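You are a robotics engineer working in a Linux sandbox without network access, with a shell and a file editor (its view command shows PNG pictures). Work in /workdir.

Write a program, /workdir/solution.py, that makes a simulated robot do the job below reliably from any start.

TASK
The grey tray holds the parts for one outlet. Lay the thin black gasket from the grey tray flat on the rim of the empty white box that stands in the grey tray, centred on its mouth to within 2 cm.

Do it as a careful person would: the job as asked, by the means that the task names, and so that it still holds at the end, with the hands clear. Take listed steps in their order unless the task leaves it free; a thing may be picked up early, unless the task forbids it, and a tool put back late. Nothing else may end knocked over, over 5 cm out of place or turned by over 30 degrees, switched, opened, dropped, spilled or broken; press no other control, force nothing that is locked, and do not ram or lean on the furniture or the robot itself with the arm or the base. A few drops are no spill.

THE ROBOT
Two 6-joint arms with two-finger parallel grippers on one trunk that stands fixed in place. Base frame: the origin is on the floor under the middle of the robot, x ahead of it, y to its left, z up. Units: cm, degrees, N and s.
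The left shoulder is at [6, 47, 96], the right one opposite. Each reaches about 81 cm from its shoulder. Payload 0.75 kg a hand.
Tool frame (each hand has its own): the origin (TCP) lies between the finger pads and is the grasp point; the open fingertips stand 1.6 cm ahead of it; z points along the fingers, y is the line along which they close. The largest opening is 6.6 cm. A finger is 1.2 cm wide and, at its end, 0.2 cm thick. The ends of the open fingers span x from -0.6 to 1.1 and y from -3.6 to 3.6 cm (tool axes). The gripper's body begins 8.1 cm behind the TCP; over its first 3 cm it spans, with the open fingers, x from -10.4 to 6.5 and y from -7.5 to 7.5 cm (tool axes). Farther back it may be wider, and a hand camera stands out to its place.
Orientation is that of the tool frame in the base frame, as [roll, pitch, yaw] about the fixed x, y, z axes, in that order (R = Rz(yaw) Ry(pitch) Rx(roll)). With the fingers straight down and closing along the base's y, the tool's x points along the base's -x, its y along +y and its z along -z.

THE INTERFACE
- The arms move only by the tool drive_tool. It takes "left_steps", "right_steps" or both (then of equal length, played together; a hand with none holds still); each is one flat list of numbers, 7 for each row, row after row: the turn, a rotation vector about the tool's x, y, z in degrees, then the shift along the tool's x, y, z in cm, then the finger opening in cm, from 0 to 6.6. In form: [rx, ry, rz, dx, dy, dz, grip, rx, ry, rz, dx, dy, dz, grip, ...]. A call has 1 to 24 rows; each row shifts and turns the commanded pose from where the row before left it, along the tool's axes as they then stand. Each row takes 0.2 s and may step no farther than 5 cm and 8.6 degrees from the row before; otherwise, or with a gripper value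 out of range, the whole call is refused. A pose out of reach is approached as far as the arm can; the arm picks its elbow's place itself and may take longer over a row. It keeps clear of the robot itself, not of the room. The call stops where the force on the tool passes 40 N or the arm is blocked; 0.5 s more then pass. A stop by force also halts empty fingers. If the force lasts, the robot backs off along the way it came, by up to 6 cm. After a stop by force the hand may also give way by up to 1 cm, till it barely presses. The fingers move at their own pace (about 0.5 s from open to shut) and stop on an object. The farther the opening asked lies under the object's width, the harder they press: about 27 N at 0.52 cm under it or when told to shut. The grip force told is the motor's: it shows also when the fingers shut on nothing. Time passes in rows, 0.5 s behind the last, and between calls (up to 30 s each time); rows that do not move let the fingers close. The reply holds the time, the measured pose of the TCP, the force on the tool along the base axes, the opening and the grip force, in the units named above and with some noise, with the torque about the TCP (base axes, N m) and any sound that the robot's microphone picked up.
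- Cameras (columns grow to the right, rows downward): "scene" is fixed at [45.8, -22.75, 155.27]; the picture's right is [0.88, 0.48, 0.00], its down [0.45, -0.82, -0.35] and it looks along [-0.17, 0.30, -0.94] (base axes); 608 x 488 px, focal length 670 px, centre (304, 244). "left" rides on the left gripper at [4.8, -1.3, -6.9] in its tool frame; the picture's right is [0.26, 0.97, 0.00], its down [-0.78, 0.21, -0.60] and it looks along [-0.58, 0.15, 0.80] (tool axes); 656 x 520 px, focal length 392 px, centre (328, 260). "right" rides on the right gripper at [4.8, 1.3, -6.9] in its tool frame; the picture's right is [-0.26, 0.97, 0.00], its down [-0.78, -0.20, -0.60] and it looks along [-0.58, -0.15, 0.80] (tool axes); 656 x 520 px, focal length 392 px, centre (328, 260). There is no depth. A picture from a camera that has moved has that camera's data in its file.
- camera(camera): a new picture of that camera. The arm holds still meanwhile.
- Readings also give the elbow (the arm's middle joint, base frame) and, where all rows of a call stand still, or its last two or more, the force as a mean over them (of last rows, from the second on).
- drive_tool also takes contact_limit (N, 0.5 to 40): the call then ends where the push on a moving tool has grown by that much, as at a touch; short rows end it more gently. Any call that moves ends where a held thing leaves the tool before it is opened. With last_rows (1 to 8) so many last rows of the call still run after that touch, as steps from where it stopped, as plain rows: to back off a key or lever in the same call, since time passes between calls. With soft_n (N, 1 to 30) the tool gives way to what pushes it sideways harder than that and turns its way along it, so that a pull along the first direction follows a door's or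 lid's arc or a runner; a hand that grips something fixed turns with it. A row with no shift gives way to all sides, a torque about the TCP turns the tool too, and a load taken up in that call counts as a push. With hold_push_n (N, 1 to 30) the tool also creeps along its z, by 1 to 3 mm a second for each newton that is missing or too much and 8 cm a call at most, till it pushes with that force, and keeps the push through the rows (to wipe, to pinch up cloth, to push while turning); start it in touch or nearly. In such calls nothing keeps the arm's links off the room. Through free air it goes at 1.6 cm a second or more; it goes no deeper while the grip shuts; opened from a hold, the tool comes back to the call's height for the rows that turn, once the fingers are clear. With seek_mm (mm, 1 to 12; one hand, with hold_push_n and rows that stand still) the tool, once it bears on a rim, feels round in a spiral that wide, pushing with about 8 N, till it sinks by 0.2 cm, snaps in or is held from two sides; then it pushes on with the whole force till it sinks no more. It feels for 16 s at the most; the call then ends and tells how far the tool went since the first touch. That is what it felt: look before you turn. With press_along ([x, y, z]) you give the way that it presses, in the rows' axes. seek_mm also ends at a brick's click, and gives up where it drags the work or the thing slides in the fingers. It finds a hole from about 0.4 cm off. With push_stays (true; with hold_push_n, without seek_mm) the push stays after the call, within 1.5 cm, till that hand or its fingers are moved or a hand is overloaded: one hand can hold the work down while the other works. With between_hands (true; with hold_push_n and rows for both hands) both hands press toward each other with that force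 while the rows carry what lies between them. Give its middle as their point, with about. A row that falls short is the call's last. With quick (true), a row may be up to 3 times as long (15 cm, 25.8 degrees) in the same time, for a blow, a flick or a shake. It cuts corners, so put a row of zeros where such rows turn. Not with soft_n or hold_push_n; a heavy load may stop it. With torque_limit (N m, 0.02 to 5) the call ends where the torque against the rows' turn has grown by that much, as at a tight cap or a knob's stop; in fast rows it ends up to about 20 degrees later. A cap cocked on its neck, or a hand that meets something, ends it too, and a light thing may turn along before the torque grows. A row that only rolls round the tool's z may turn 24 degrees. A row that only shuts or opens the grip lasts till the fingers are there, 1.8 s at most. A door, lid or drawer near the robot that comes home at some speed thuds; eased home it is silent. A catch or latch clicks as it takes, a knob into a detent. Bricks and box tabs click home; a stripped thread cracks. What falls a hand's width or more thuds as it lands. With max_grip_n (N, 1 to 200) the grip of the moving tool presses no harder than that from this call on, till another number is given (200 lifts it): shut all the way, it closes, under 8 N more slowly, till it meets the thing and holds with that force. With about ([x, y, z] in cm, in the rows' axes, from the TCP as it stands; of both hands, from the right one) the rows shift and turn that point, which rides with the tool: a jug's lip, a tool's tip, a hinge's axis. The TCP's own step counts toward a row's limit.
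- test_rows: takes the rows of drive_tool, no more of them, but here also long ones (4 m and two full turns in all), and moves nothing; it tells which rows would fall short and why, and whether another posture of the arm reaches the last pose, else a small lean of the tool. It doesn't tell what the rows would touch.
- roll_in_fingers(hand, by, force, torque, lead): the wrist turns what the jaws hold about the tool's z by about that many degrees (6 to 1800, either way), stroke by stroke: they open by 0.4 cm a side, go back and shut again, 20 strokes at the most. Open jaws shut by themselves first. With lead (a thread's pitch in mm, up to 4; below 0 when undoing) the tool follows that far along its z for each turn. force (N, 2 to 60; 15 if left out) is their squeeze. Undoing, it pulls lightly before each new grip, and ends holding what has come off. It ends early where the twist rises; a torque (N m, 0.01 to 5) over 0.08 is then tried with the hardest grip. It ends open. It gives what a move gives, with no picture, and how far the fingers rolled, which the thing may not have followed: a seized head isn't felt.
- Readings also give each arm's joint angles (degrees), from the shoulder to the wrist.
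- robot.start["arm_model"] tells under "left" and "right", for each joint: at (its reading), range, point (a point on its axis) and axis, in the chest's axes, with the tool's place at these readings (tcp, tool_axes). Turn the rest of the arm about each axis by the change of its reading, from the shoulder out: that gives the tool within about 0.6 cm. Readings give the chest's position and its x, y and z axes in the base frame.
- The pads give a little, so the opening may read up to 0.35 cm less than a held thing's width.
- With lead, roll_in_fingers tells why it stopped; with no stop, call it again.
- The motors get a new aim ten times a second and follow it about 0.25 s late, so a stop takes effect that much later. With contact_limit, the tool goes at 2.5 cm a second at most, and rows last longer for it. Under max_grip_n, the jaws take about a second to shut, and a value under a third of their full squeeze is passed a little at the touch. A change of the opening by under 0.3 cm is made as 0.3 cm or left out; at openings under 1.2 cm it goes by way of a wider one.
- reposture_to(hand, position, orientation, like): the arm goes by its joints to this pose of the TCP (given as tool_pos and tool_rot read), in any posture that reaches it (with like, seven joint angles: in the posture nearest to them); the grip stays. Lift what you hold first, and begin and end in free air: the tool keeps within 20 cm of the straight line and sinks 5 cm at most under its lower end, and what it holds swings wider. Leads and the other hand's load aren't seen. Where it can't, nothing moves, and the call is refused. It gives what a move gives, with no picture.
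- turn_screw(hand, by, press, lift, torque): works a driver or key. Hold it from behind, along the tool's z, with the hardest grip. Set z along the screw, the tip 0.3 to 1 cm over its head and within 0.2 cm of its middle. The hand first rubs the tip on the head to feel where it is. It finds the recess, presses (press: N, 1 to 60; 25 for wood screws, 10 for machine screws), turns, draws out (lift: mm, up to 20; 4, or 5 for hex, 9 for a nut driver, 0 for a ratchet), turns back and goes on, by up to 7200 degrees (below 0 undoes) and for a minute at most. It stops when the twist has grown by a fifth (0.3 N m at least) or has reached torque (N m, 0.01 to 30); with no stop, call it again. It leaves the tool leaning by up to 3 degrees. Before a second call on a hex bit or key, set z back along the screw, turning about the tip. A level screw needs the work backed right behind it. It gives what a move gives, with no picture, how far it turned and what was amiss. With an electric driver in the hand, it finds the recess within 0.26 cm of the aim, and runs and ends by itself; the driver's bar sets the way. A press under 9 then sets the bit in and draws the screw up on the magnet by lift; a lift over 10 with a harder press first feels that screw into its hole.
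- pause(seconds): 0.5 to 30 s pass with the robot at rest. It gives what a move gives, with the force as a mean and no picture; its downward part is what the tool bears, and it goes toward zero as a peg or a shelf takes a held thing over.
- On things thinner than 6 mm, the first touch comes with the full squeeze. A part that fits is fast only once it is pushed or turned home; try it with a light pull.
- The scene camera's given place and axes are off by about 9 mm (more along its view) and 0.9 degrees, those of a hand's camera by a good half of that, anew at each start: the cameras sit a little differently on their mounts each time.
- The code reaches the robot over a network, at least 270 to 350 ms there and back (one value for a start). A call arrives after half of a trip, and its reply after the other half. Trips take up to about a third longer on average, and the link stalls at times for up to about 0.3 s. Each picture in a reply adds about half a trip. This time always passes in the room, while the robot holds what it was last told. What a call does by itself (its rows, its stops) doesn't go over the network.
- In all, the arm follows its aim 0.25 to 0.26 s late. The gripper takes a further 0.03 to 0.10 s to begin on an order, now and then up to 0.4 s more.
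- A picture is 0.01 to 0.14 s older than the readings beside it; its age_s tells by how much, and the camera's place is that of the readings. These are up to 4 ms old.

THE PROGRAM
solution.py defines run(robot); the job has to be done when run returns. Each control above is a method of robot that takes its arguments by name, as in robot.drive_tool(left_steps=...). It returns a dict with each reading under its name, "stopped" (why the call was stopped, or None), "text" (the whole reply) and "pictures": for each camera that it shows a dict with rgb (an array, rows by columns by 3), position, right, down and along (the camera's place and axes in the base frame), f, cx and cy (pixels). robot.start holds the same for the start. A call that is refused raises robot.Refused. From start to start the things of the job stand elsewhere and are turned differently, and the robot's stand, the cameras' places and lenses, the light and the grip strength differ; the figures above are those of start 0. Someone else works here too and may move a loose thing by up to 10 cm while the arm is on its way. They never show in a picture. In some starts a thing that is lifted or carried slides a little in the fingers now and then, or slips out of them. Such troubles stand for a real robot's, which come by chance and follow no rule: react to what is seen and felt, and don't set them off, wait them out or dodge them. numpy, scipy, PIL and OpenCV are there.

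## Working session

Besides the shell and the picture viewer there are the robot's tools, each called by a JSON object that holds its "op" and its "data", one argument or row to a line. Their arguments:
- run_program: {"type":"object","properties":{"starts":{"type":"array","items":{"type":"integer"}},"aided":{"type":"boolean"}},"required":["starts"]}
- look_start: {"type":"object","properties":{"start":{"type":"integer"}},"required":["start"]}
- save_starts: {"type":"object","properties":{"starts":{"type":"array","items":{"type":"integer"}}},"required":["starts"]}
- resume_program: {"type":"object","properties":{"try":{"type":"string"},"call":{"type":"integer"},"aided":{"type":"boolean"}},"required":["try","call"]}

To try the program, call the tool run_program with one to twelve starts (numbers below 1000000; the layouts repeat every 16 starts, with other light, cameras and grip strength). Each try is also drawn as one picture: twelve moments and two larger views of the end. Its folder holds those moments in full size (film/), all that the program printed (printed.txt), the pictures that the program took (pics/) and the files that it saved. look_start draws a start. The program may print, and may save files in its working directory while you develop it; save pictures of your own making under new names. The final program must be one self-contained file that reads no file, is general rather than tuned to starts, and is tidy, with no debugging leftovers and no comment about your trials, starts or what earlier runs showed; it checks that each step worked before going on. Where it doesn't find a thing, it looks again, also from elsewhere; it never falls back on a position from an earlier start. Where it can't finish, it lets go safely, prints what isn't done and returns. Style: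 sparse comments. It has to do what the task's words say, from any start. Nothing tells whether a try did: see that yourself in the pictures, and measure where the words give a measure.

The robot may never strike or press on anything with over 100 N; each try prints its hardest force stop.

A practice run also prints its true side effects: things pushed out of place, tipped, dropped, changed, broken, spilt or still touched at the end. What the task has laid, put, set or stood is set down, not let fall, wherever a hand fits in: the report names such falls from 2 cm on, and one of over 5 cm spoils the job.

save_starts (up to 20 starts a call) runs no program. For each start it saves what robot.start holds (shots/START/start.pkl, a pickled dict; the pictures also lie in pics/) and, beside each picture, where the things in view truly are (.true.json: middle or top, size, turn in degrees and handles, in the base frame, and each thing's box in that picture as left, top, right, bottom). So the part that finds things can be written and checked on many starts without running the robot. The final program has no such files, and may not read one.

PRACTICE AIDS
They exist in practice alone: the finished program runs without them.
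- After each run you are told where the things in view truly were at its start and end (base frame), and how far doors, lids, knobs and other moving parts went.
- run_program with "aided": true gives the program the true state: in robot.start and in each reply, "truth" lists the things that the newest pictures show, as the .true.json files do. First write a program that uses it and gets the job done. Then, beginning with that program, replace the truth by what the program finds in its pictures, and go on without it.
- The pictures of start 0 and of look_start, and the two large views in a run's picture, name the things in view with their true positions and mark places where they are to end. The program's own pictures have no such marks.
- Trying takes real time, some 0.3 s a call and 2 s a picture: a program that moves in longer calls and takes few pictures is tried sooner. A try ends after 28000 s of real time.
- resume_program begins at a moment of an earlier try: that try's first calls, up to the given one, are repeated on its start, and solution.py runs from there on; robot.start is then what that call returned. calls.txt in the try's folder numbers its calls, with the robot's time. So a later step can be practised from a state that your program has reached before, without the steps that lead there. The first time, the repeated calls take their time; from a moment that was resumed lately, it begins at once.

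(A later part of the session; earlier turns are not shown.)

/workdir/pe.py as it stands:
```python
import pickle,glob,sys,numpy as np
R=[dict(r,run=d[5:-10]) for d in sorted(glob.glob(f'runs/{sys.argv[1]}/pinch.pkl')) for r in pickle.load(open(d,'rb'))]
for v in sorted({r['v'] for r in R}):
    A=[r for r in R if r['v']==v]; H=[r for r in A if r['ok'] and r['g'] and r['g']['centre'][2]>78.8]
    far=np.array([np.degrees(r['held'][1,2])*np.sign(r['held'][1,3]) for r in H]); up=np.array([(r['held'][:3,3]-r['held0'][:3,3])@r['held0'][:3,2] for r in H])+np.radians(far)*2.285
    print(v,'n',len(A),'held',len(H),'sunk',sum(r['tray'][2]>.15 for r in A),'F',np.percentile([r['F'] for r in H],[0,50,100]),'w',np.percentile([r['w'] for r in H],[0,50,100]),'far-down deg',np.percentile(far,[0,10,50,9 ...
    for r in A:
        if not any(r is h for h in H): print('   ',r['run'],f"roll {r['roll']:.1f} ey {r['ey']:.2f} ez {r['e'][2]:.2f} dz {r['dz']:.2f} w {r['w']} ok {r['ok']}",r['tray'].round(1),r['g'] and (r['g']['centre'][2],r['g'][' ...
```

{"op": "run_program", "data": {
  "starts": [21,20,31,24,29,18],
  "aided": true
}}

```text
start 21: the program ran to its end; ended at 575 s after 265 calls; force stops 0; side effects: parts tray was pushed out of place; picture: runs/010_start21/film.png
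truly, at the start (base frame, cm): gasket middle [42.7, -10.6, 78.4], turned -96.0 degrees; socket box rim top [43.6, -4.4, 82.5], turned 159.0 degrees; cable gland middle [35.1, -2.8, 79.2], turned 125.0 degrees; socket lid middle [42.4, -17.8, 81.8], turned to -0.0 degrees (shut 0.0, open 115.0); socket box middle [43.6, -4.4, 80.4], turned 159.0 degrees; lidded socket middle [42.6, -17.8, 80.1], turned -90.0 degrees; screw middle [35.5, -9.3, 78.5], turned 158.0 degrees; grey parts tray middle [39.0, -10.6, 78.7], turned -90.0 degrees; screw middle [36.5, -11.6, 78.5], turned -2.0 degrees; cross-head screwdriver middle [57.0, 13.4, 79.2], turned -96.0 degrees; screw middle [58.1, 27.1, 82.4], turned 91.0 degrees; gasket carton front flap middle [67.8, 7.3, 85.8], turned to 8.0 degrees (shut -90.0, open 8.0); socket lid middle [60.1, 26.2, 80.5], turned to -0.0 degrees (shut 0.0, open 115.0); gasket middle [60.0, 27.4, 80.5], turned -99.0 degrees; lidded socket middle [59.9, 27.9, 80.5], turned -105.0 degrees; socket with one screw standing middle [60.0, 29.5, 80.5], turned -100.0 degrees
truly, at the end (base frame, cm): gasket middle [41.6, -11.0, 78.4], turned -96.0 degrees; socket box rim top [47.7, -0.8, 82.6], turned 159.0 degrees; screw middle [37.1, -11.8, 78.8], turned 81.0 degrees; socket lid middle [46.9, -14.2, 82.2], turned to -0.0 degrees (shut 0.0, open 115.0); screw middle [39.2, -7.4, 78.7], turned 150.0 degrees; screw middle [38.7, -6.7, 78.7], turned -67.0 degrees; screw middle [39.3, -6.2, 78.7], turned -151.0 degrees; lidded socket middle [47.1, -14.3, 80.5], turned -90.0 degrees; grey parts tray middle [44.2, -7.0, 78.9], turned -88.0 degrees; cable gland middle [39.4, 0.4, 79.3], turned -178.0 degrees; socket box middle [47.7, -0.8, 80.5], turned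 159.0 degrees; cross-head screwdriver middle [57.0, 13.4, 79.2], turned -96.0 degrees; screw middle [58.1, 27.1, 82.4], turned 91.0 degrees; socket with one screw standing middle [60.0, 29.5, 80.5], turned -100.0 degrees; lidded socket middle [59.9, 27.9, 80.5], turned -105.0 degrees; gasket middle [60.0, 27.4, 80.5], turned -99.0 degrees
truly, parts that move: socket lid turns from 0 (shut) to 115 (open) degrees: -0 at the start, -0 to -0 on the way, -0 at the end; gasket carton front flap turns from -90 (shut) to 8 (open) degrees: 8 at the start, 8 to 8 on the way, 8 at the end; socket lid turns from 0 (shut) to 115 (open) degrees: -0 at the start, -0 to -0 on the way, -0 at the end; screw carton front flap turns from -90 (shut) to 5 (open) degrees: 5 at the start, 5 to 5 on the way, 5 at the end; gland carton front flap turns from -90 (shut) to 11 (open) degrees: 11 at the start, 11 to 11 on the way, 11 at the end; socket lid turns from 0 (shut) to 115 (open) degrees: -0 at the start, -0 to -0 on the way, -0 at the end; gasket carton right flap turns from -90 (shut) to 0 (open) degrees: 0 at the start, 0 to 0 on the way, 0 at the end; socket lid turns from 0 (shut) to 115 (open) degrees: -0 at the start, -0 to -0 on the way, -0 at the end
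Done: the gasket lies flat on the rim of the box.

start 20: the program ran to its end; ended at 321 s after 145 calls; force stops 0; side effects: none; picture: runs/010_start20/film.png
truly, at the start (base frame, cm): gasket middle [47.7, -10.6, 78.4], turned -96.0 degrees; socket box rim top [46.2, -3.4, 82.5], turned 22.0 degrees; socket lid middle [47.4, -17.8, 81.8], turned to -0.0 degrees (shut 0.0, open 115.0); lidded socket middle [47.6, -17.8, 80.1], turned -90.0 degrees; screw middle [39.3, -14.9, 78.5], turned 88.0 degrees; screw middle [41.5, -11.6, 78.5], turned -2.0 degrees; screw middle [39.5, -10.5, 78.5], turned -87.0 degrees; grey parts tray middle [44.0, -10.6, 78.7], turned -90.0 degrees; screw middle [40.5, -9.3, 78.5], turned 158.0 degrees; cable gland middle [40.1, -2.8, 79.2], turned 125.0 degrees; socket box middle [46.2, -3.4, 80.4], turned 22.0 degrees; cross-head screwdriver middle [62.0, 13.4, 79.2], turned -96.0 degrees; socket lid middle [65.1, 26.2, 80.5], turned to -0.0 degrees (shut 0.0, open 115.0); gasket middle [65.0, 27.4, 80.5], turned -99.0 degrees; lidded socket middle [64.9, 27.9, 80.5], turned -105.0 degrees; gasket carton front flap middle [72.8, 7.3, 85.8], turned to 8.0 degrees (shut -90.0, open 8.0)
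truly, at the end (base frame, cm): gasket middle [49.6, -11.1, 78.3], turned -90.0 degrees; socket box rim top [47.5, -1.8, 82.6], turned 23.0 degrees; socket lid middle [48.9, -16.5, 82.0], turned to -0.0 degrees (shut 0.0, open 115.0); lidded socket middle [49.1, -16.5, 80.3], turned -90.0 degrees; grey parts tray middle [45.7, -8.9, 78.8], turned -90.0 degrees; screw middle [41.5, -9.2, 78.6], turned 101.0 degrees; screw middle [41.1, -8.9, 78.6], turned -85.0 degrees; screw middle [41.0, -8.2, 78.6], turned -150.0 degrees; socket box middle [47.5, -1.8, 80.6], turned 23.0 degrees; cable gland middle [41.8, -1.3, 79.3], turned 69.0 degrees; cross-head screwdriver middle [62.0, 13.4, 79.2], turned -96.0 degrees; gasket carton right flap middle [76.5, 0.1, 85.5], turned to 0.0 degrees (shut -90.0, open 0.0); gasket carton front flap middle [72.8, 7.3, 85.8], turned to 8.0 degrees (shut -90.0, open 8.0); socket with one screw standing middle [65.0, 29.5, 80.5], turned -100.0 degrees; lidded socket middle [64.9, 27.9, 80.5], turned -105.0 degrees; gasket middle [65.0, 27.4, 80.5], turned -99.0 degrees
truly, parts that move: socket lid turns from 0 (shut) to 115 (open) degrees: -0 at the start, -0 to -0 on the way, -0 at the end; socket lid turns from 0 (shut) to 115 (open) degrees: -0 at the start, -0 to -0 on the way, -0 at the end; gasket carton front flap turns from -90 (shut) to 8 (open) degrees: 8 at the start, 8 to 8 on the way, 8 at the end; screw carton front flap turns from -90 (shut) to 5 (open) degrees: 5 at the start, 5 to 5 on the way, 5 at the end; socket lid turns from 0 (shut) to 115 (open) degrees: -0 at the start, -0 to -0 on the way, -0 at the end; gasket carton right flap turns from -90 (shut) to 0 (open) degrees: 0 at the start, 0 to 0 on the way, 0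 at the end; socket lid turns from 0 (shut) to 115 (open) degrees: -0 at the start, -0 to -0 on the way, -0 at the end; socket lid turns from 0 (shut) to 115 (open) degrees: -0 at the start, -0 to -0 on the way, -0 at the end
Done: the gasket lies flat on the rim of the box.

start 31: the program crashed; ended at 597 s after 275 calls; force stops 0; side effects: parts tray was pushed out of place; picture: runs/010_start31/film.png
truly, at the start (base frame, cm): gasket middle [47.7, -5.6, 78.4], turned -96.0 degrees; socket box rim top [46.9, 2.8, 82.5], turned 159.0 degrees; cable gland middle [40.1, 2.2, 79.2], turned 125.0 degrees; socket lid middle [47.4, -12.8, 81.8], turned to -0.0 degrees (shut 0.0, open 115.0); screw middle [39.3, -9.9, 78.5], turned 88.0 degrees; screw middle [39.5, -5.5, 78.5], turned -87.0 degrees; socket box middle [46.9, 2.8, 80.4], turned 159.0 degrees; screw middle [41.5, -6.6, 78.5], turned -2.0 degrees; lidded socket middle [47.6, -12.8, 80.1], turned -90.0 degrees; screw middle [40.5, -4.3, 78.5], turned 158.0 degrees; grey parts tray middle [44.0, -5.6, 78.7], turned -90.0 degrees; cross-head screwdriver middle [62.0, 18.4, 79.2], turned -96.0 degrees; gasket carton front flap middle [72.8, 12.3, 85.8], turned to 8.0 degrees (shut -90.0, open 8.0); socket lid middle [65.1, 31.2, 80.5], turned to -0.0 degrees (shut 0.0, open 115.0); gasket middle [65.0, 32.4, 80.5], turned -99.0 degrees; lidded socket middle [64.9, 32.9, 80.5], turned -105.0 degrees
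truly, at the end (base frame, cm): gasket middle [57.0, -4.2, 78.4], turned -92.0 degrees; socket box rim top [53.7, 7.8, 82.5], turned 160.0 degrees; screw middle [46.2, -4.6, 78.5], turned 157.0 degrees; socket lid middle [55.7, -8.5, 81.8], turned to -0.0 degrees (shut 0.0, open 115.0); screw middle [47.5, -1.5, 78.5], turned -27.0 degrees; screw middle [46.4, -0.4, 78.5], turned -69.0 degrees; screw middle [46.9, 0.4, 78.5], turned -154.0 degrees; lidded socket middle [55.9, -8.5, 80.1], turned -97.0 degrees; grey parts tray middle [52.0, -0.7, 78.7], turned -88.0 degrees; cable gland middle [47.1, 7.0, 79.2], turned 122.0 degrees; socket box middle [53.7, 7.8, 80.4], turned 160.0 degrees; cross-head screwdriver middle [61.8, 18.5, 79.2], turned -21.0 degrees; gasket carton right flap middle [76.5, 5.1, 85.5], turned to 0.0 degrees (shut -90.0, open 0.0); gasket carton front flap middle [72.8, 12.3, 85.8], turned to 8.0 degrees (shut -90.0, open 8.0); socket with one screw standing middle [65.0, 34.5, 80.5], turned -100.0 degrees; lidded socket middle [64.9, 32.9, 80.5], turned -105.0 degrees
truly, parts that move: socket lid turns from 0 (shut) to 115 (open) degrees: -0 at the start, -0 to -0 on the way, -0 at the end; gasket carton front flap turns from -90 (shut) to 8 (open) degrees: 8 at the start, 8 to 8 on the way, 8 at the end; socket lid turns from 0 (shut) to 115 (open) degrees: -0 at the start, -0 to -0 on the way, -0 at the end; screw carton front flap turns from -90 (shut) to 5 (open) degrees: 5 at the start, 5 to 5 on the way, 5 at the end; socket lid turns from 0 (shut) to 115 (open) degrees: -0 at the start, -0 to -0 on the way, -0 at the end; gasket carton right flap turns from -90 (shut) to 0 (open) degrees: 0 at the start, 0 to 0 on the way, 0 at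 the end
Traceback (most recent call last):
  File "solution.py", line 986, in run
    try: _run(_Proxy(robot))
         ~~~~^^^^^^^^^^^^^^^
  File "solution.py", line 920, in run
    job.work()
    ~~~~~~~~^^
  File "solution.py", line 1010, in _work
    if dt[2]>0.15 or not ok and R[-1]['g']['tilt'] and R[-1]['g']['centre'][2]<78.6: a.rest(NARROW); break
                                ~~~~~~~~~~^^^^^^^^
TypeError: 'NoneType' object is not subscriptable

start 24: the program ran to its end; ended at 663 s after 303 calls; force stops 0; side effects: none; picture: runs/010_start24/film.png
truly, at the start (base frame, cm): gasket middle [42.7, -0.6, 78.4], turned -96.0 degrees; socket box rim top [43.6, 6.2, 82.5], turned 88.0 degrees; socket lid middle [42.4, -7.8, 81.8], turned to -0.0 degrees (shut 0.0, open 115.0); cable gland middle [35.1, 7.2, 79.2], turned 125.0 degrees; socket box middle [43.6, 6.2, 80.4], turned 88.0 degrees; lidded socket middle [42.6, -7.8, 80.1], turned -90.0 degrees; screw middle [34.3, -4.9, 78.5], turned 88.0 degrees; screw middle [36.5, -1.6, 78.5], turned -2.0 degrees; screw middle [34.5, -0.5, 78.5], turned -87.0 degrees; screw middle [35.5, 0.7, 78.5], turned 158.0 degrees; grey parts tray middle [39.0, -0.6, 78.7], turned -90.0 degrees; cross-head screwdriver middle [57.0, 23.4, 79.2], turned -96.0 degrees; gasket carton front flap middle [67.8, 17.3, 85.8], turned to 8.0 degrees (shut -90.0, open 8.0); socket lid middle [60.1, 36.2, 80.5], turned to -0.0 degrees (shut 0.0, open 115.0); gasket middle [60.0, 37.4, 80.5], turned -99.0 degrees; lidded socket middle [59.9, 37.9, 80.5], turned -105.0 degrees
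truly, at the end (base frame, cm): gasket middle [45.1, -1.3, 78.4], turned -97.0 degrees; socket box middle [45.5, 4.6, 80.4], turned 87.0 degrees; grey parts tray middle [41.7, -2.3, 78.7], turned -91.0 degrees; cable gland middle [37.4, 5.5, 79.2], turned 117.0 degrees; screw middle [36.8, -1.2, 78.5], turned -153.0 degrees; screw middle [37.9, -3.1, 78.5], turned -164.0 degrees; screw middle [36.0, -1.7, 78.5], turned 13.0 degrees; socket lid middle [44.5, -9.5, 81.8], turned to -0.0 degrees (shut 0.0, open 115.0); lidded socket middle [44.7, -9.5, 80.1], turned -91.0 degrees; screw middle [35.9, -6.1, 78.5], turned -63.0 degrees; cross-head screwdriver middle [57.0, 23.4, 79.2], turned -96.0 degrees; gasket carton front flap middle [67.8, 17.3, 85.8], turned to 8.0 degrees (shut -90.0, open 8.0); gasket carton right flap middle [71.5, 10.1, 85.5], turned to 0.0 degrees (shut -90.0, open 0.0); parts scale tare button middle [53.9, -52.0, 79.9], slid to -0.0 (shut 0.0, open 0.2); parts scale middle [62.5, -46.5, 78.9], turned -90.0 degrees; gasket middle [72.6, 14.2, 78.6], turned -118.0 degrees
truly, parts that move: socket lid turns from 0 (shut) to 115 (open) degrees: -0 at the start, -0 to -0 on the way, -0 at the end; gasket carton front flap turns from -90 (shut) to 8 (open) degrees: 8 at the start, 8 to 8 on the way, 8 at the end; socket lid turns from 0 (shut) to 115 (open) degrees: -0 at the start, -0 to -0 on the way, -0 at the end; socket lid turns from 0 (shut) to 115 (open) degrees: -0 at the start, -0 to -0 on the way, -0 at the end; gasket carton right flap turns from -90 (shut) to 0 (open) degrees: 0 at the start, 0 to 0 on the way, 0 at the end; parts scale tare button slides from 0 (shut) to 2 (open) mm: -0 at the start, -0 to -0 on the way, -0 at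 the end
Done: the gasket lies flat on the rim of the box.

start 29: the program ran to its end; ended at 677 s after 307 calls; force stops 0; side effects: parts tray was pushed out of place; gasket doesn't lie flat; picture: runs/010_start29/film.png
truly, at the start (base frame, cm): gasket middle [42.7, 9.4, 78.4], turned -96.0 degrees; socket box rim top [40.8, 18.5, 82.5], turned -89.0 degrees; socket lid middle [42.4, 2.2, 81.8], turned to -0.0 degrees (shut 0.0, open 115.0); lidded socket middle [42.6, 2.2, 80.1], turned -90.0 degrees; screw middle [34.3, 5.1, 78.5], turned 88.0 degrees; screw middle [36.5, 8.4, 78.5], turned -2.0 degrees; screw middle [34.5, 9.5, 78.5], turned -87.0 degrees; grey parts tray middle [39.0, 9.4, 78.7], turned -90.0 degrees; cross-head screwdriver middle [57.0, 33.4, 79.2], turned -96.0 degrees; screw middle [35.5, 10.7, 78.5], turned 158.0 degrees; socket box middle [40.8, 18.5, 80.4], turned -89.0 degrees; screw middle [58.1, 47.1, 82.4], turned 91.0 degrees; socket lid middle [60.1, 46.2, 80.5], turned to -0.0 degrees (shut 0.0, open 115.0); cable gland middle [35.1, 17.2, 79.2], turned 125.0 degrees; gasket middle [60.0, 47.4, 80.5], turned -99.0 degrees; lidded socket middle [59.9, 47.9, 80.5], turned -105.0 degrees
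truly, at the end (base frame, cm): gasket middle [40.7, 7.5, 78.6], turned -112.0 degrees; screw middle [37.6, 5.1, 78.5], turned -26.0 degrees; screw middle [37.8, 4.2, 78.5], turned -32.0 degrees; screw middle [38.5, 3.5, 78.5], turned 1.0 degrees; grey parts tray middle [45.0, 7.0, 78.7], turned -90.0 degrees; socket lid middle [46.8, -0.2, 81.8], turned to -0.0 degrees (shut 0.0, open 115.0); socket box middle [45.4, 16.1, 80.4], turned -90.0 degrees; lidded socket middle [47.0, -0.2, 80.1], turned -92.0 degrees; cross-head screwdriver middle [57.0, 33.4, 79.2], turned -96.0 degrees; parts scale tare button middle [53.9, -42.0, 79.9], slid to -0.0 (shut 0.0, open 0.2); parts scale middle [62.5, -36.5, 78.9], turned -90.0 degrees; gasket carton front flap middle [67.8, 27.3, 85.8], turned to 8.0 degrees (shut -90.0, open 8.0); gasket carton right flap middle [71.5, 20.1, 85.5], turned to 0.0 degrees (shut -90.0, open 0.0); bin for finished sockets middle [63.0, -55.5, 84.2], turned -90.0 degrees; gasket middle [72.6, 24.2, 78.6], turned -118.0 degrees; gasket carton middle [72.5, 26.6, 80.7], turned -98.0 degrees
truly, parts that move: socket lid turns from 0 (shut) to 115 (open) degrees: -0 at the start, -0 to -0 on the way, -0 at the end; socket lid turns from 0 (shut) to 115 (open) degrees: -0 at the start, -0 to -0 on the way, -0 at the end; socket lid turns from 0 (shut) to 115 (open) degrees: -0 at the start, -0 to -0 on the way, -0 at the end; gasket carton front flap turns from -90 (shut) to 8 (open) degrees: 8 at the start, 8 to 8 on the way, 8 at the end; gland carton front flap turns from -90 (shut) to 11 (open) degrees: 11 at the start, 11 to 11 on the way, 11 at the end; gland carton right flap turns from -90 (shut) to 0 (open) degrees: -3 at the start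, -3 to -3 on the way, -3 at the end; socket box carton front flap turns from -90 (shut) to 58 (open) degrees: 58.5 at the start, 58.5 to 58.5 on the way, 58.5 at the end; gasket carton left flap turns from -90 (shut) to 0 (open) degrees: -15 at the start, -15 to -15 on the way, -15 at the end
Done: the gasket lies flat on the rim of the box.

start 18: the program ran to its end; ended at 658 s after 303 calls; force stops 0; side effects: parts tray was pushed out of place; picture: runs/010_start18/film.png
truly, at the start (base frame, cm): gasket middle [42.7, -5.6, 78.4], turned -96.0 degrees; socket box rim top [43.7, 0.8, 82.5], turned 166.0 degrees; socket lid middle [42.4, -12.8, 81.8], turned to -0.0 degrees (shut 0.0, open 115.0); lidded socket middle [42.6, -12.8, 80.1], turned -90.0 degrees; cable gland middle [35.1, 2.2, 79.2], turned 125.0 degrees; screw middle [34.3, -9.9, 78.5], turned 88.0 degrees; socket box middle [43.7, 0.8, 80.4], turned 166.0 degrees; screw middle [36.5, -6.6, 78.5], turned -2.0 degrees; grey parts tray middle [39.0, -5.6, 78.7], turned -90.0 degrees; screw middle [34.5, -5.5, 78.5], turned -87.0 degrees; screw middle [35.5, -4.3, 78.5], turned 158.0 degrees; cross-head screwdriver middle [57.0, 18.4, 79.2], turned -96.0 degrees; gasket carton front flap middle [67.8, 12.3, 85.8], turned to 8.0 degrees (shut -90.0, open 8.0); screw middle [74.6, -20.9, 82.6], turned -90.0 degrees; screw middle [74.6, -17.1, 82.6], turned -90.0 degrees; socket lid middle [60.1, 31.2, 80.5], turned to -0.0 degrees (shut 0.0, open 115.0)
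truly, at the end (base frame, cm): gasket middle [45.2, -5.0, 78.3], turned -101.0 degrees; socket box rim top [50.6, 5.9, 82.5], turned 165.0 degrees; socket lid middle [49.3, -8.0, 82.0], turned to -0.0 degrees (shut 0.0, open 115.0); screw middle [40.4, -4.0, 78.6], turned 160.0 degrees; screw middle [42.3, -1.0, 78.6], turned -33.0 degrees; lidded socket middle [49.5, -8.0, 80.3], turned -94.0 degrees; screw middle [41.2, 0.4, 78.6], turned 72.0 degrees; screw middle [41.8, 0.8, 78.6], turned -151.0 degrees; grey parts tray middle [46.6, -0.3, 78.8], turned -90.0 degrees; cable gland middle [42.0, 7.4, 79.2], turned 135.0 degrees; socket box middle [50.6, 5.9, 80.4], turned 165.0 degrees; cross-head screwdriver middle [56.8, 18.4, 79.2], turned -89.0 degrees; socket with one screw standing middle [60.0, 34.5, 80.5], turned -100.0 degrees; lidded socket middle [59.9, 32.9, 80.5], turned -105.0 degrees; gasket middle [59.9, 32.4, 80.5], turned -99.0 degrees; socket lid middle [60.1, 31.2, 80.5], turned to -0.0 degrees (shut 0.0, open 115.0)
truly, parts that move: socket lid turns from 0 (shut) to 115 (open) degrees: -0 at the start, -0 to -0 on the way, -0 at the end; gasket carton front flap turns from -90 (shut) to 8 (open) degrees: 8 at the start, 8 to 8 on the way, 8 at the end; socket lid turns from 0 (shut) to 115 (open) degrees: -0 at the start, -0 to -0 on the way, -0 at the end; gland carton front flap turns from -90 (shut) to 11 (open) degrees: 11 at the start, 11 to 11 on the way, 11 at the end; screw carton right flap turns from -90 (shut) to 13 (open) degrees: 13 at the start, 13 to 13 on the way, 13 at the end; socket lid turns from 0 (shut) to 115 (open) degrees: -0 at the start, -0 to -0 on the way, -0 at the end; socket lid turns from 0 (shut) to 115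 (open) degrees: -0 at the start, -0 to -0 on the way, -0 at the end; socket lid turns from 0 (shut) to 115 (open) degrees: -0 at the start, -0 to -0 on the way, -0 at the end
Done: the gasket lies flat on the rim of the box.
```

```bash
cd /workdir; python3 pe.py '010_*'
```

```text
0 n 43 held 34 sunk 0 F [ 3.9   8.35 17.3 ] w [0.34 0.36 0.53] far-down deg [-5.1 -4.3 -1.3  1.1  4.1] up [-0.14 -0.09  0.    0.3   0.42] tray [0.22 0.72]
    010_start18 roll -1.8 ey 0.25 ez 0.00 dz -0.01 w 0.08 ok True [0.9 0.3 0. ] (78.4, 0)
    010_start18 roll 2.3 ey 0.02 ez -0.09 dz 0.04 w 0.27 ok True [0. 0. 0.] (78.3, 5)
    010_start18 roll -1.7 ey 0.15 ez -0.12 dz 0.03 w 0.13 ok True [0.2 0.  0. ] (78.3, 5)
    010_start21 roll 0.9 ey 0.04 ez -0.01 dz 0.11 w 0.26 ok True [0.2 0.1 0. ] (78.4, 0)
    010_start24 roll 1.7 ey 0.09 ez -0.12 dz 0.32 w 0.28 ok True [0. 0. 0.] (78.4, 0)
    010_start31 roll -1.8 ey 0.16 ez 0.01 dz 0.03 w 0.25 ok False [0.1 0.3 0. ] (78.4, 0)
    010_start31 roll 1.3 ey 0.19 ez 0.04 dz 0.01 w 0.11 ok False [0.1 0.2 0. ] (78.4, 0)
    010_start31 roll 2.3 ey 0.00 ez -0.04 dz 0.00 w 0.22 ok False [0.2 0.1 0. ] (78.4, 0)
    010_start31 roll -1.7 ey 0.21 ez 0.05 dz 0.01 w 0.14 ok False [0.2 0.2 0. ] None
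1 n 42 held 28 sunk 0 F [ 4.6  8.4 16.8] w [0.34 0.36 0.49] far-down deg [-5.  -3.4 -0.5  1.1  3.3] up [-0.13 -0.1  -0.01  0.12  0.31] tray [0.32 0.63]
    010_start18 roll -1.1 ey 0.19 ez 0.02 dz 0.07 w 0.21 ok True [0.4 0.2 0.1] (78.3, 5)
    010_start18 roll 1.1 ey 0.07 ez -0.11 dz 0.03 w 0.13 ok True [0.1 0.  0. ] (78.3, 5)
    010_start18 roll 2.3 ey 0.06 ez -0.02 dz -0.01 w 0.21 ok True [0. 0. 0.] (78.3, 5)
    010_start20 roll 1.4 ey 0.22 ez 0.01 dz 0.12 w 0.2 ok False [-0.6  0.2  0. ] (78.4, 0)
    010_start24 roll 0.4 ey 0.21 ez 0.05 dz 0.08 w 0.22 ok True [0. 0. 0.] (78.4, 0)
    010_start24 roll 2.4 ey 0.05 ez -0.02 dz 0.02 w 0.25 ok True [0. 0. 0.] (78.4, 0)
    010_start24 roll -1.4 ey 0.13 ez 0.09 dz 0.05 w 0.28 ok True [ 0.3 -0.1  0. ] (78.4, 0)
    010_start24 roll 0.5 ey 0.02 ez -0.02 dz -0.08 w 0.17 ok True [0. 0. 0.] (78.4, 0)
    010_start24 roll 1.1 ey 0.07 ez 0.00 dz 0.08 w 0.25 ok True [ 0.  -0.1  0. ] (78.4, 0)
    010_start24 roll -2.3 ey 0.18 ez 0.04 dz 0.03 w 0.14 ok False [0. 0. 0.] (78.4, 0)
    010_start31 roll -2.4 ey 0.27 ez 0.07 dz 0.03 w 0.13 ok True [0.6 0.3 0. ] (78.4, 0)
    010_start31 roll -0.5 ey 0.14 ez 0.08 dz 0.01 w 0.18 ok False [0.5 0.1 0. ] (78.4, 0)
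    010_start31 roll -1.1 ey 0.11 ez 0.01 dz 0.01 w 0.22 ok False [0.2 0.2 0. ] (78.4, 0)
    010_start31 roll 1.1 ey 0.08 ez 0.03 dz 0.01 w 0.28 ok False [0.1 0.1 0. ] (78.4, 0)
2 n 42 held 25 sunk 0 F [ 1.2  5.5 33.3] w [0.27 0.38 0.47] far-down deg [-7.3 -3.4 -0.7  1.2  7.1] up [-0.13 -0.12 -0.05  0.15  0.56] tray [0.25 0.58]
    010_start18 roll 1.3 ey 0.02 ez 0.04 dz 0.08 w 0.0 ok True [0.1 0.2 0. ] (78.4, 0)
    010_start18 roll -0.1 ey 0.10 ez -0.03 dz -0.01 w 0.0 ok True [0. 0. 0.] (78.3, 5)
    010_start18 roll 0.2 ey 0.09 ez -0.16 dz 0.01 w 0.0 ok True [0. 0. 0.] (78.3, 5)
    010_start18 roll 0.1 ey 0.14 ez -0.06 dz 0.07 w 0.0 ok True [0. 0. 0.] (78.3, 5)
    010_start20 roll -1.0 ey 0.11 ez 0.01 dz 0.14 w 0.0 ok False [0.2 0.  0.1] (78.3, 5)
    010_start21 roll -1.3 ey 0.20 ez 0.02 dz 0.01 w 0.0 ok False [0.5 0.2 0. ] (78.4, 0)
    010_start24 roll 1.8 ey 0.07 ez -0.10 dz 0.04 w 0.0 ok True [0. 0. 0.] (78.4, 0)
    010_start24 roll -1.6 ey 0.19 ez 0.04 dz 0.13 w 0.0 ok True [ 0.5 -0.1  0. ] (78.4, 0)
    010_start24 roll 1.0 ey 0.09 ez 0.03 dz 0.05 w 0.0 ok True [ 0.1 -0.1  0. ] (78.4, 0)
    010_start24 roll 0.1 ey 0.13 ez -0.17 dz -0.02 w 0.0 ok True [0. 0. 0.] (78.4, 0)
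    010_start24 roll -0.2 ey 0.07 ez 0.09 dz 0.03 w 0.0 ok True [0.1 0.  0. ] (78.4, 0)
    010_start24 roll -0.1 ey 0.25 ez 0.04 dz 0.16 w 0.0 ok True [ 0.4 -0.1  0. ] (78.4, 0)
    010_start29 roll -1.5 ey 0.25 ez -0.26 dz 0.03 w 0.0 ok False [ 0.2 -0.1  0. ] (78.4, 0)
    010_start31 roll -1.0 ey 0.16 ez 0.07 dz 0.11 w 0.0 ok True [0.6 0.1 0. ] (78.4, 0)
    010_start31 roll -1.5 ey 0.09 ez 0.07 dz 0.01 w 0.0 ok False [0.4 0.2 0. ] (78.4, 0)
    010_start31 roll -0.1 ey 0.06 ez -0.02 dz 0.02 w 0.0 ok False [0.4 0.2 0. ] (78.4, 0)
    010_start31 roll 0.2 ey 0.09 ez 0.03 dz 0.02 w 0.0 ok False [0.3 0.3 0. ] (78.4, 0)
3 n 41 held 25 sunk 1 F [ 3.7  8.7 33.4] w [0.34 0.36 0.48] far-down deg [-4.8 -3.  -1.5  0.7  2.1] up [-0.13 -0.09 -0.03  0.14  0.39] tray [0.2 0.5]
    010_start18 roll 2.4 ey 0.05 ez -0.02 dz 0.01 w 0.23 ok True [0.1 0.  0. ] (78.3, 5)
    010_start18 roll -1.1 ey 0.11 ez -0.08 dz -0.01 w 0.15 ok True [0. 0. 0.] (78.3, 5)
    010_start18 roll -1.9 ey 0.17 ez -0.11 dz 0.01 w 0.15 ok True [0. 0. 0.] (78.3, 5)
    010_start21 roll -0.2 ey 0.07 ez -0.07 dz 0.03 w 0.23 ok False [0.3 0.  0. ] (78.4, 0)
    010_start21 roll 0.2 ey 0.04 ez 0.02 dz 0.09 w 0.13 ok True [0.  0.1 0. ] (78.4, 0)
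    010_start21 roll -2.4 ey 0.15 ez 0.04 dz 0.05 w 0.21 ok True [0.5 0.1 0. ] (78.4, 0)
    010_start21 roll 1.1 ey 0.05 ez 0.00 dz 0.09 w 0.21 ok False [0.  0.1 0.2] (78.4, 6)
    010_start24 roll 0.5 ey 0.11 ez 0.01 dz 0.22 w 0.2 ok True [0.1 0.  0. ] (78.4, 0)
    010_start24 roll -0.2 ey 0.05 ez 0.02 dz 0.11 w 0.17 ok True [ 0.  -0.1  0. ] (78.4, 0)
    010_start24 roll 1.2 ey -0.03 ez -0.02 dz 0.17 w 0.14 ok True [ 0.  -0.1  0. ] (78.4, 0)
    010_start24 roll 1.1 ey 0.17 ez -0.08 dz 0.09 w 0.25 ok True [0. 0. 0.] (78.4, 0)
    010_start24 roll 1.9 ey 0.08 ez -0.01 dz 0.07 w 0.2 ok True [ 0.  -0.1  0. ] (78.4, 0)
    010_start31 roll -0.2 ey 0.19 ez 0.03 dz 0.03 w 0.22 ok False [0.5 0.1 0. ] (78.4, 0)
    010_start31 roll -1.2 ey 0.12 ez 0.07 dz 0.02 w 0.25 ok False [0.6 0.2 0. ] (78.4, 0)
    010_start31 roll 2.4 ey 0.11 ez 0.02 dz 0.00 w 0.21 ok False [0.2 0.2 0. ] (78.4, 0)
    010_start31 roll -1.1 ey 0.17 ez 0.07 dz 0.02 w 0.16 ok False [0.4 0.2 0. ] (78.4, 0)
```

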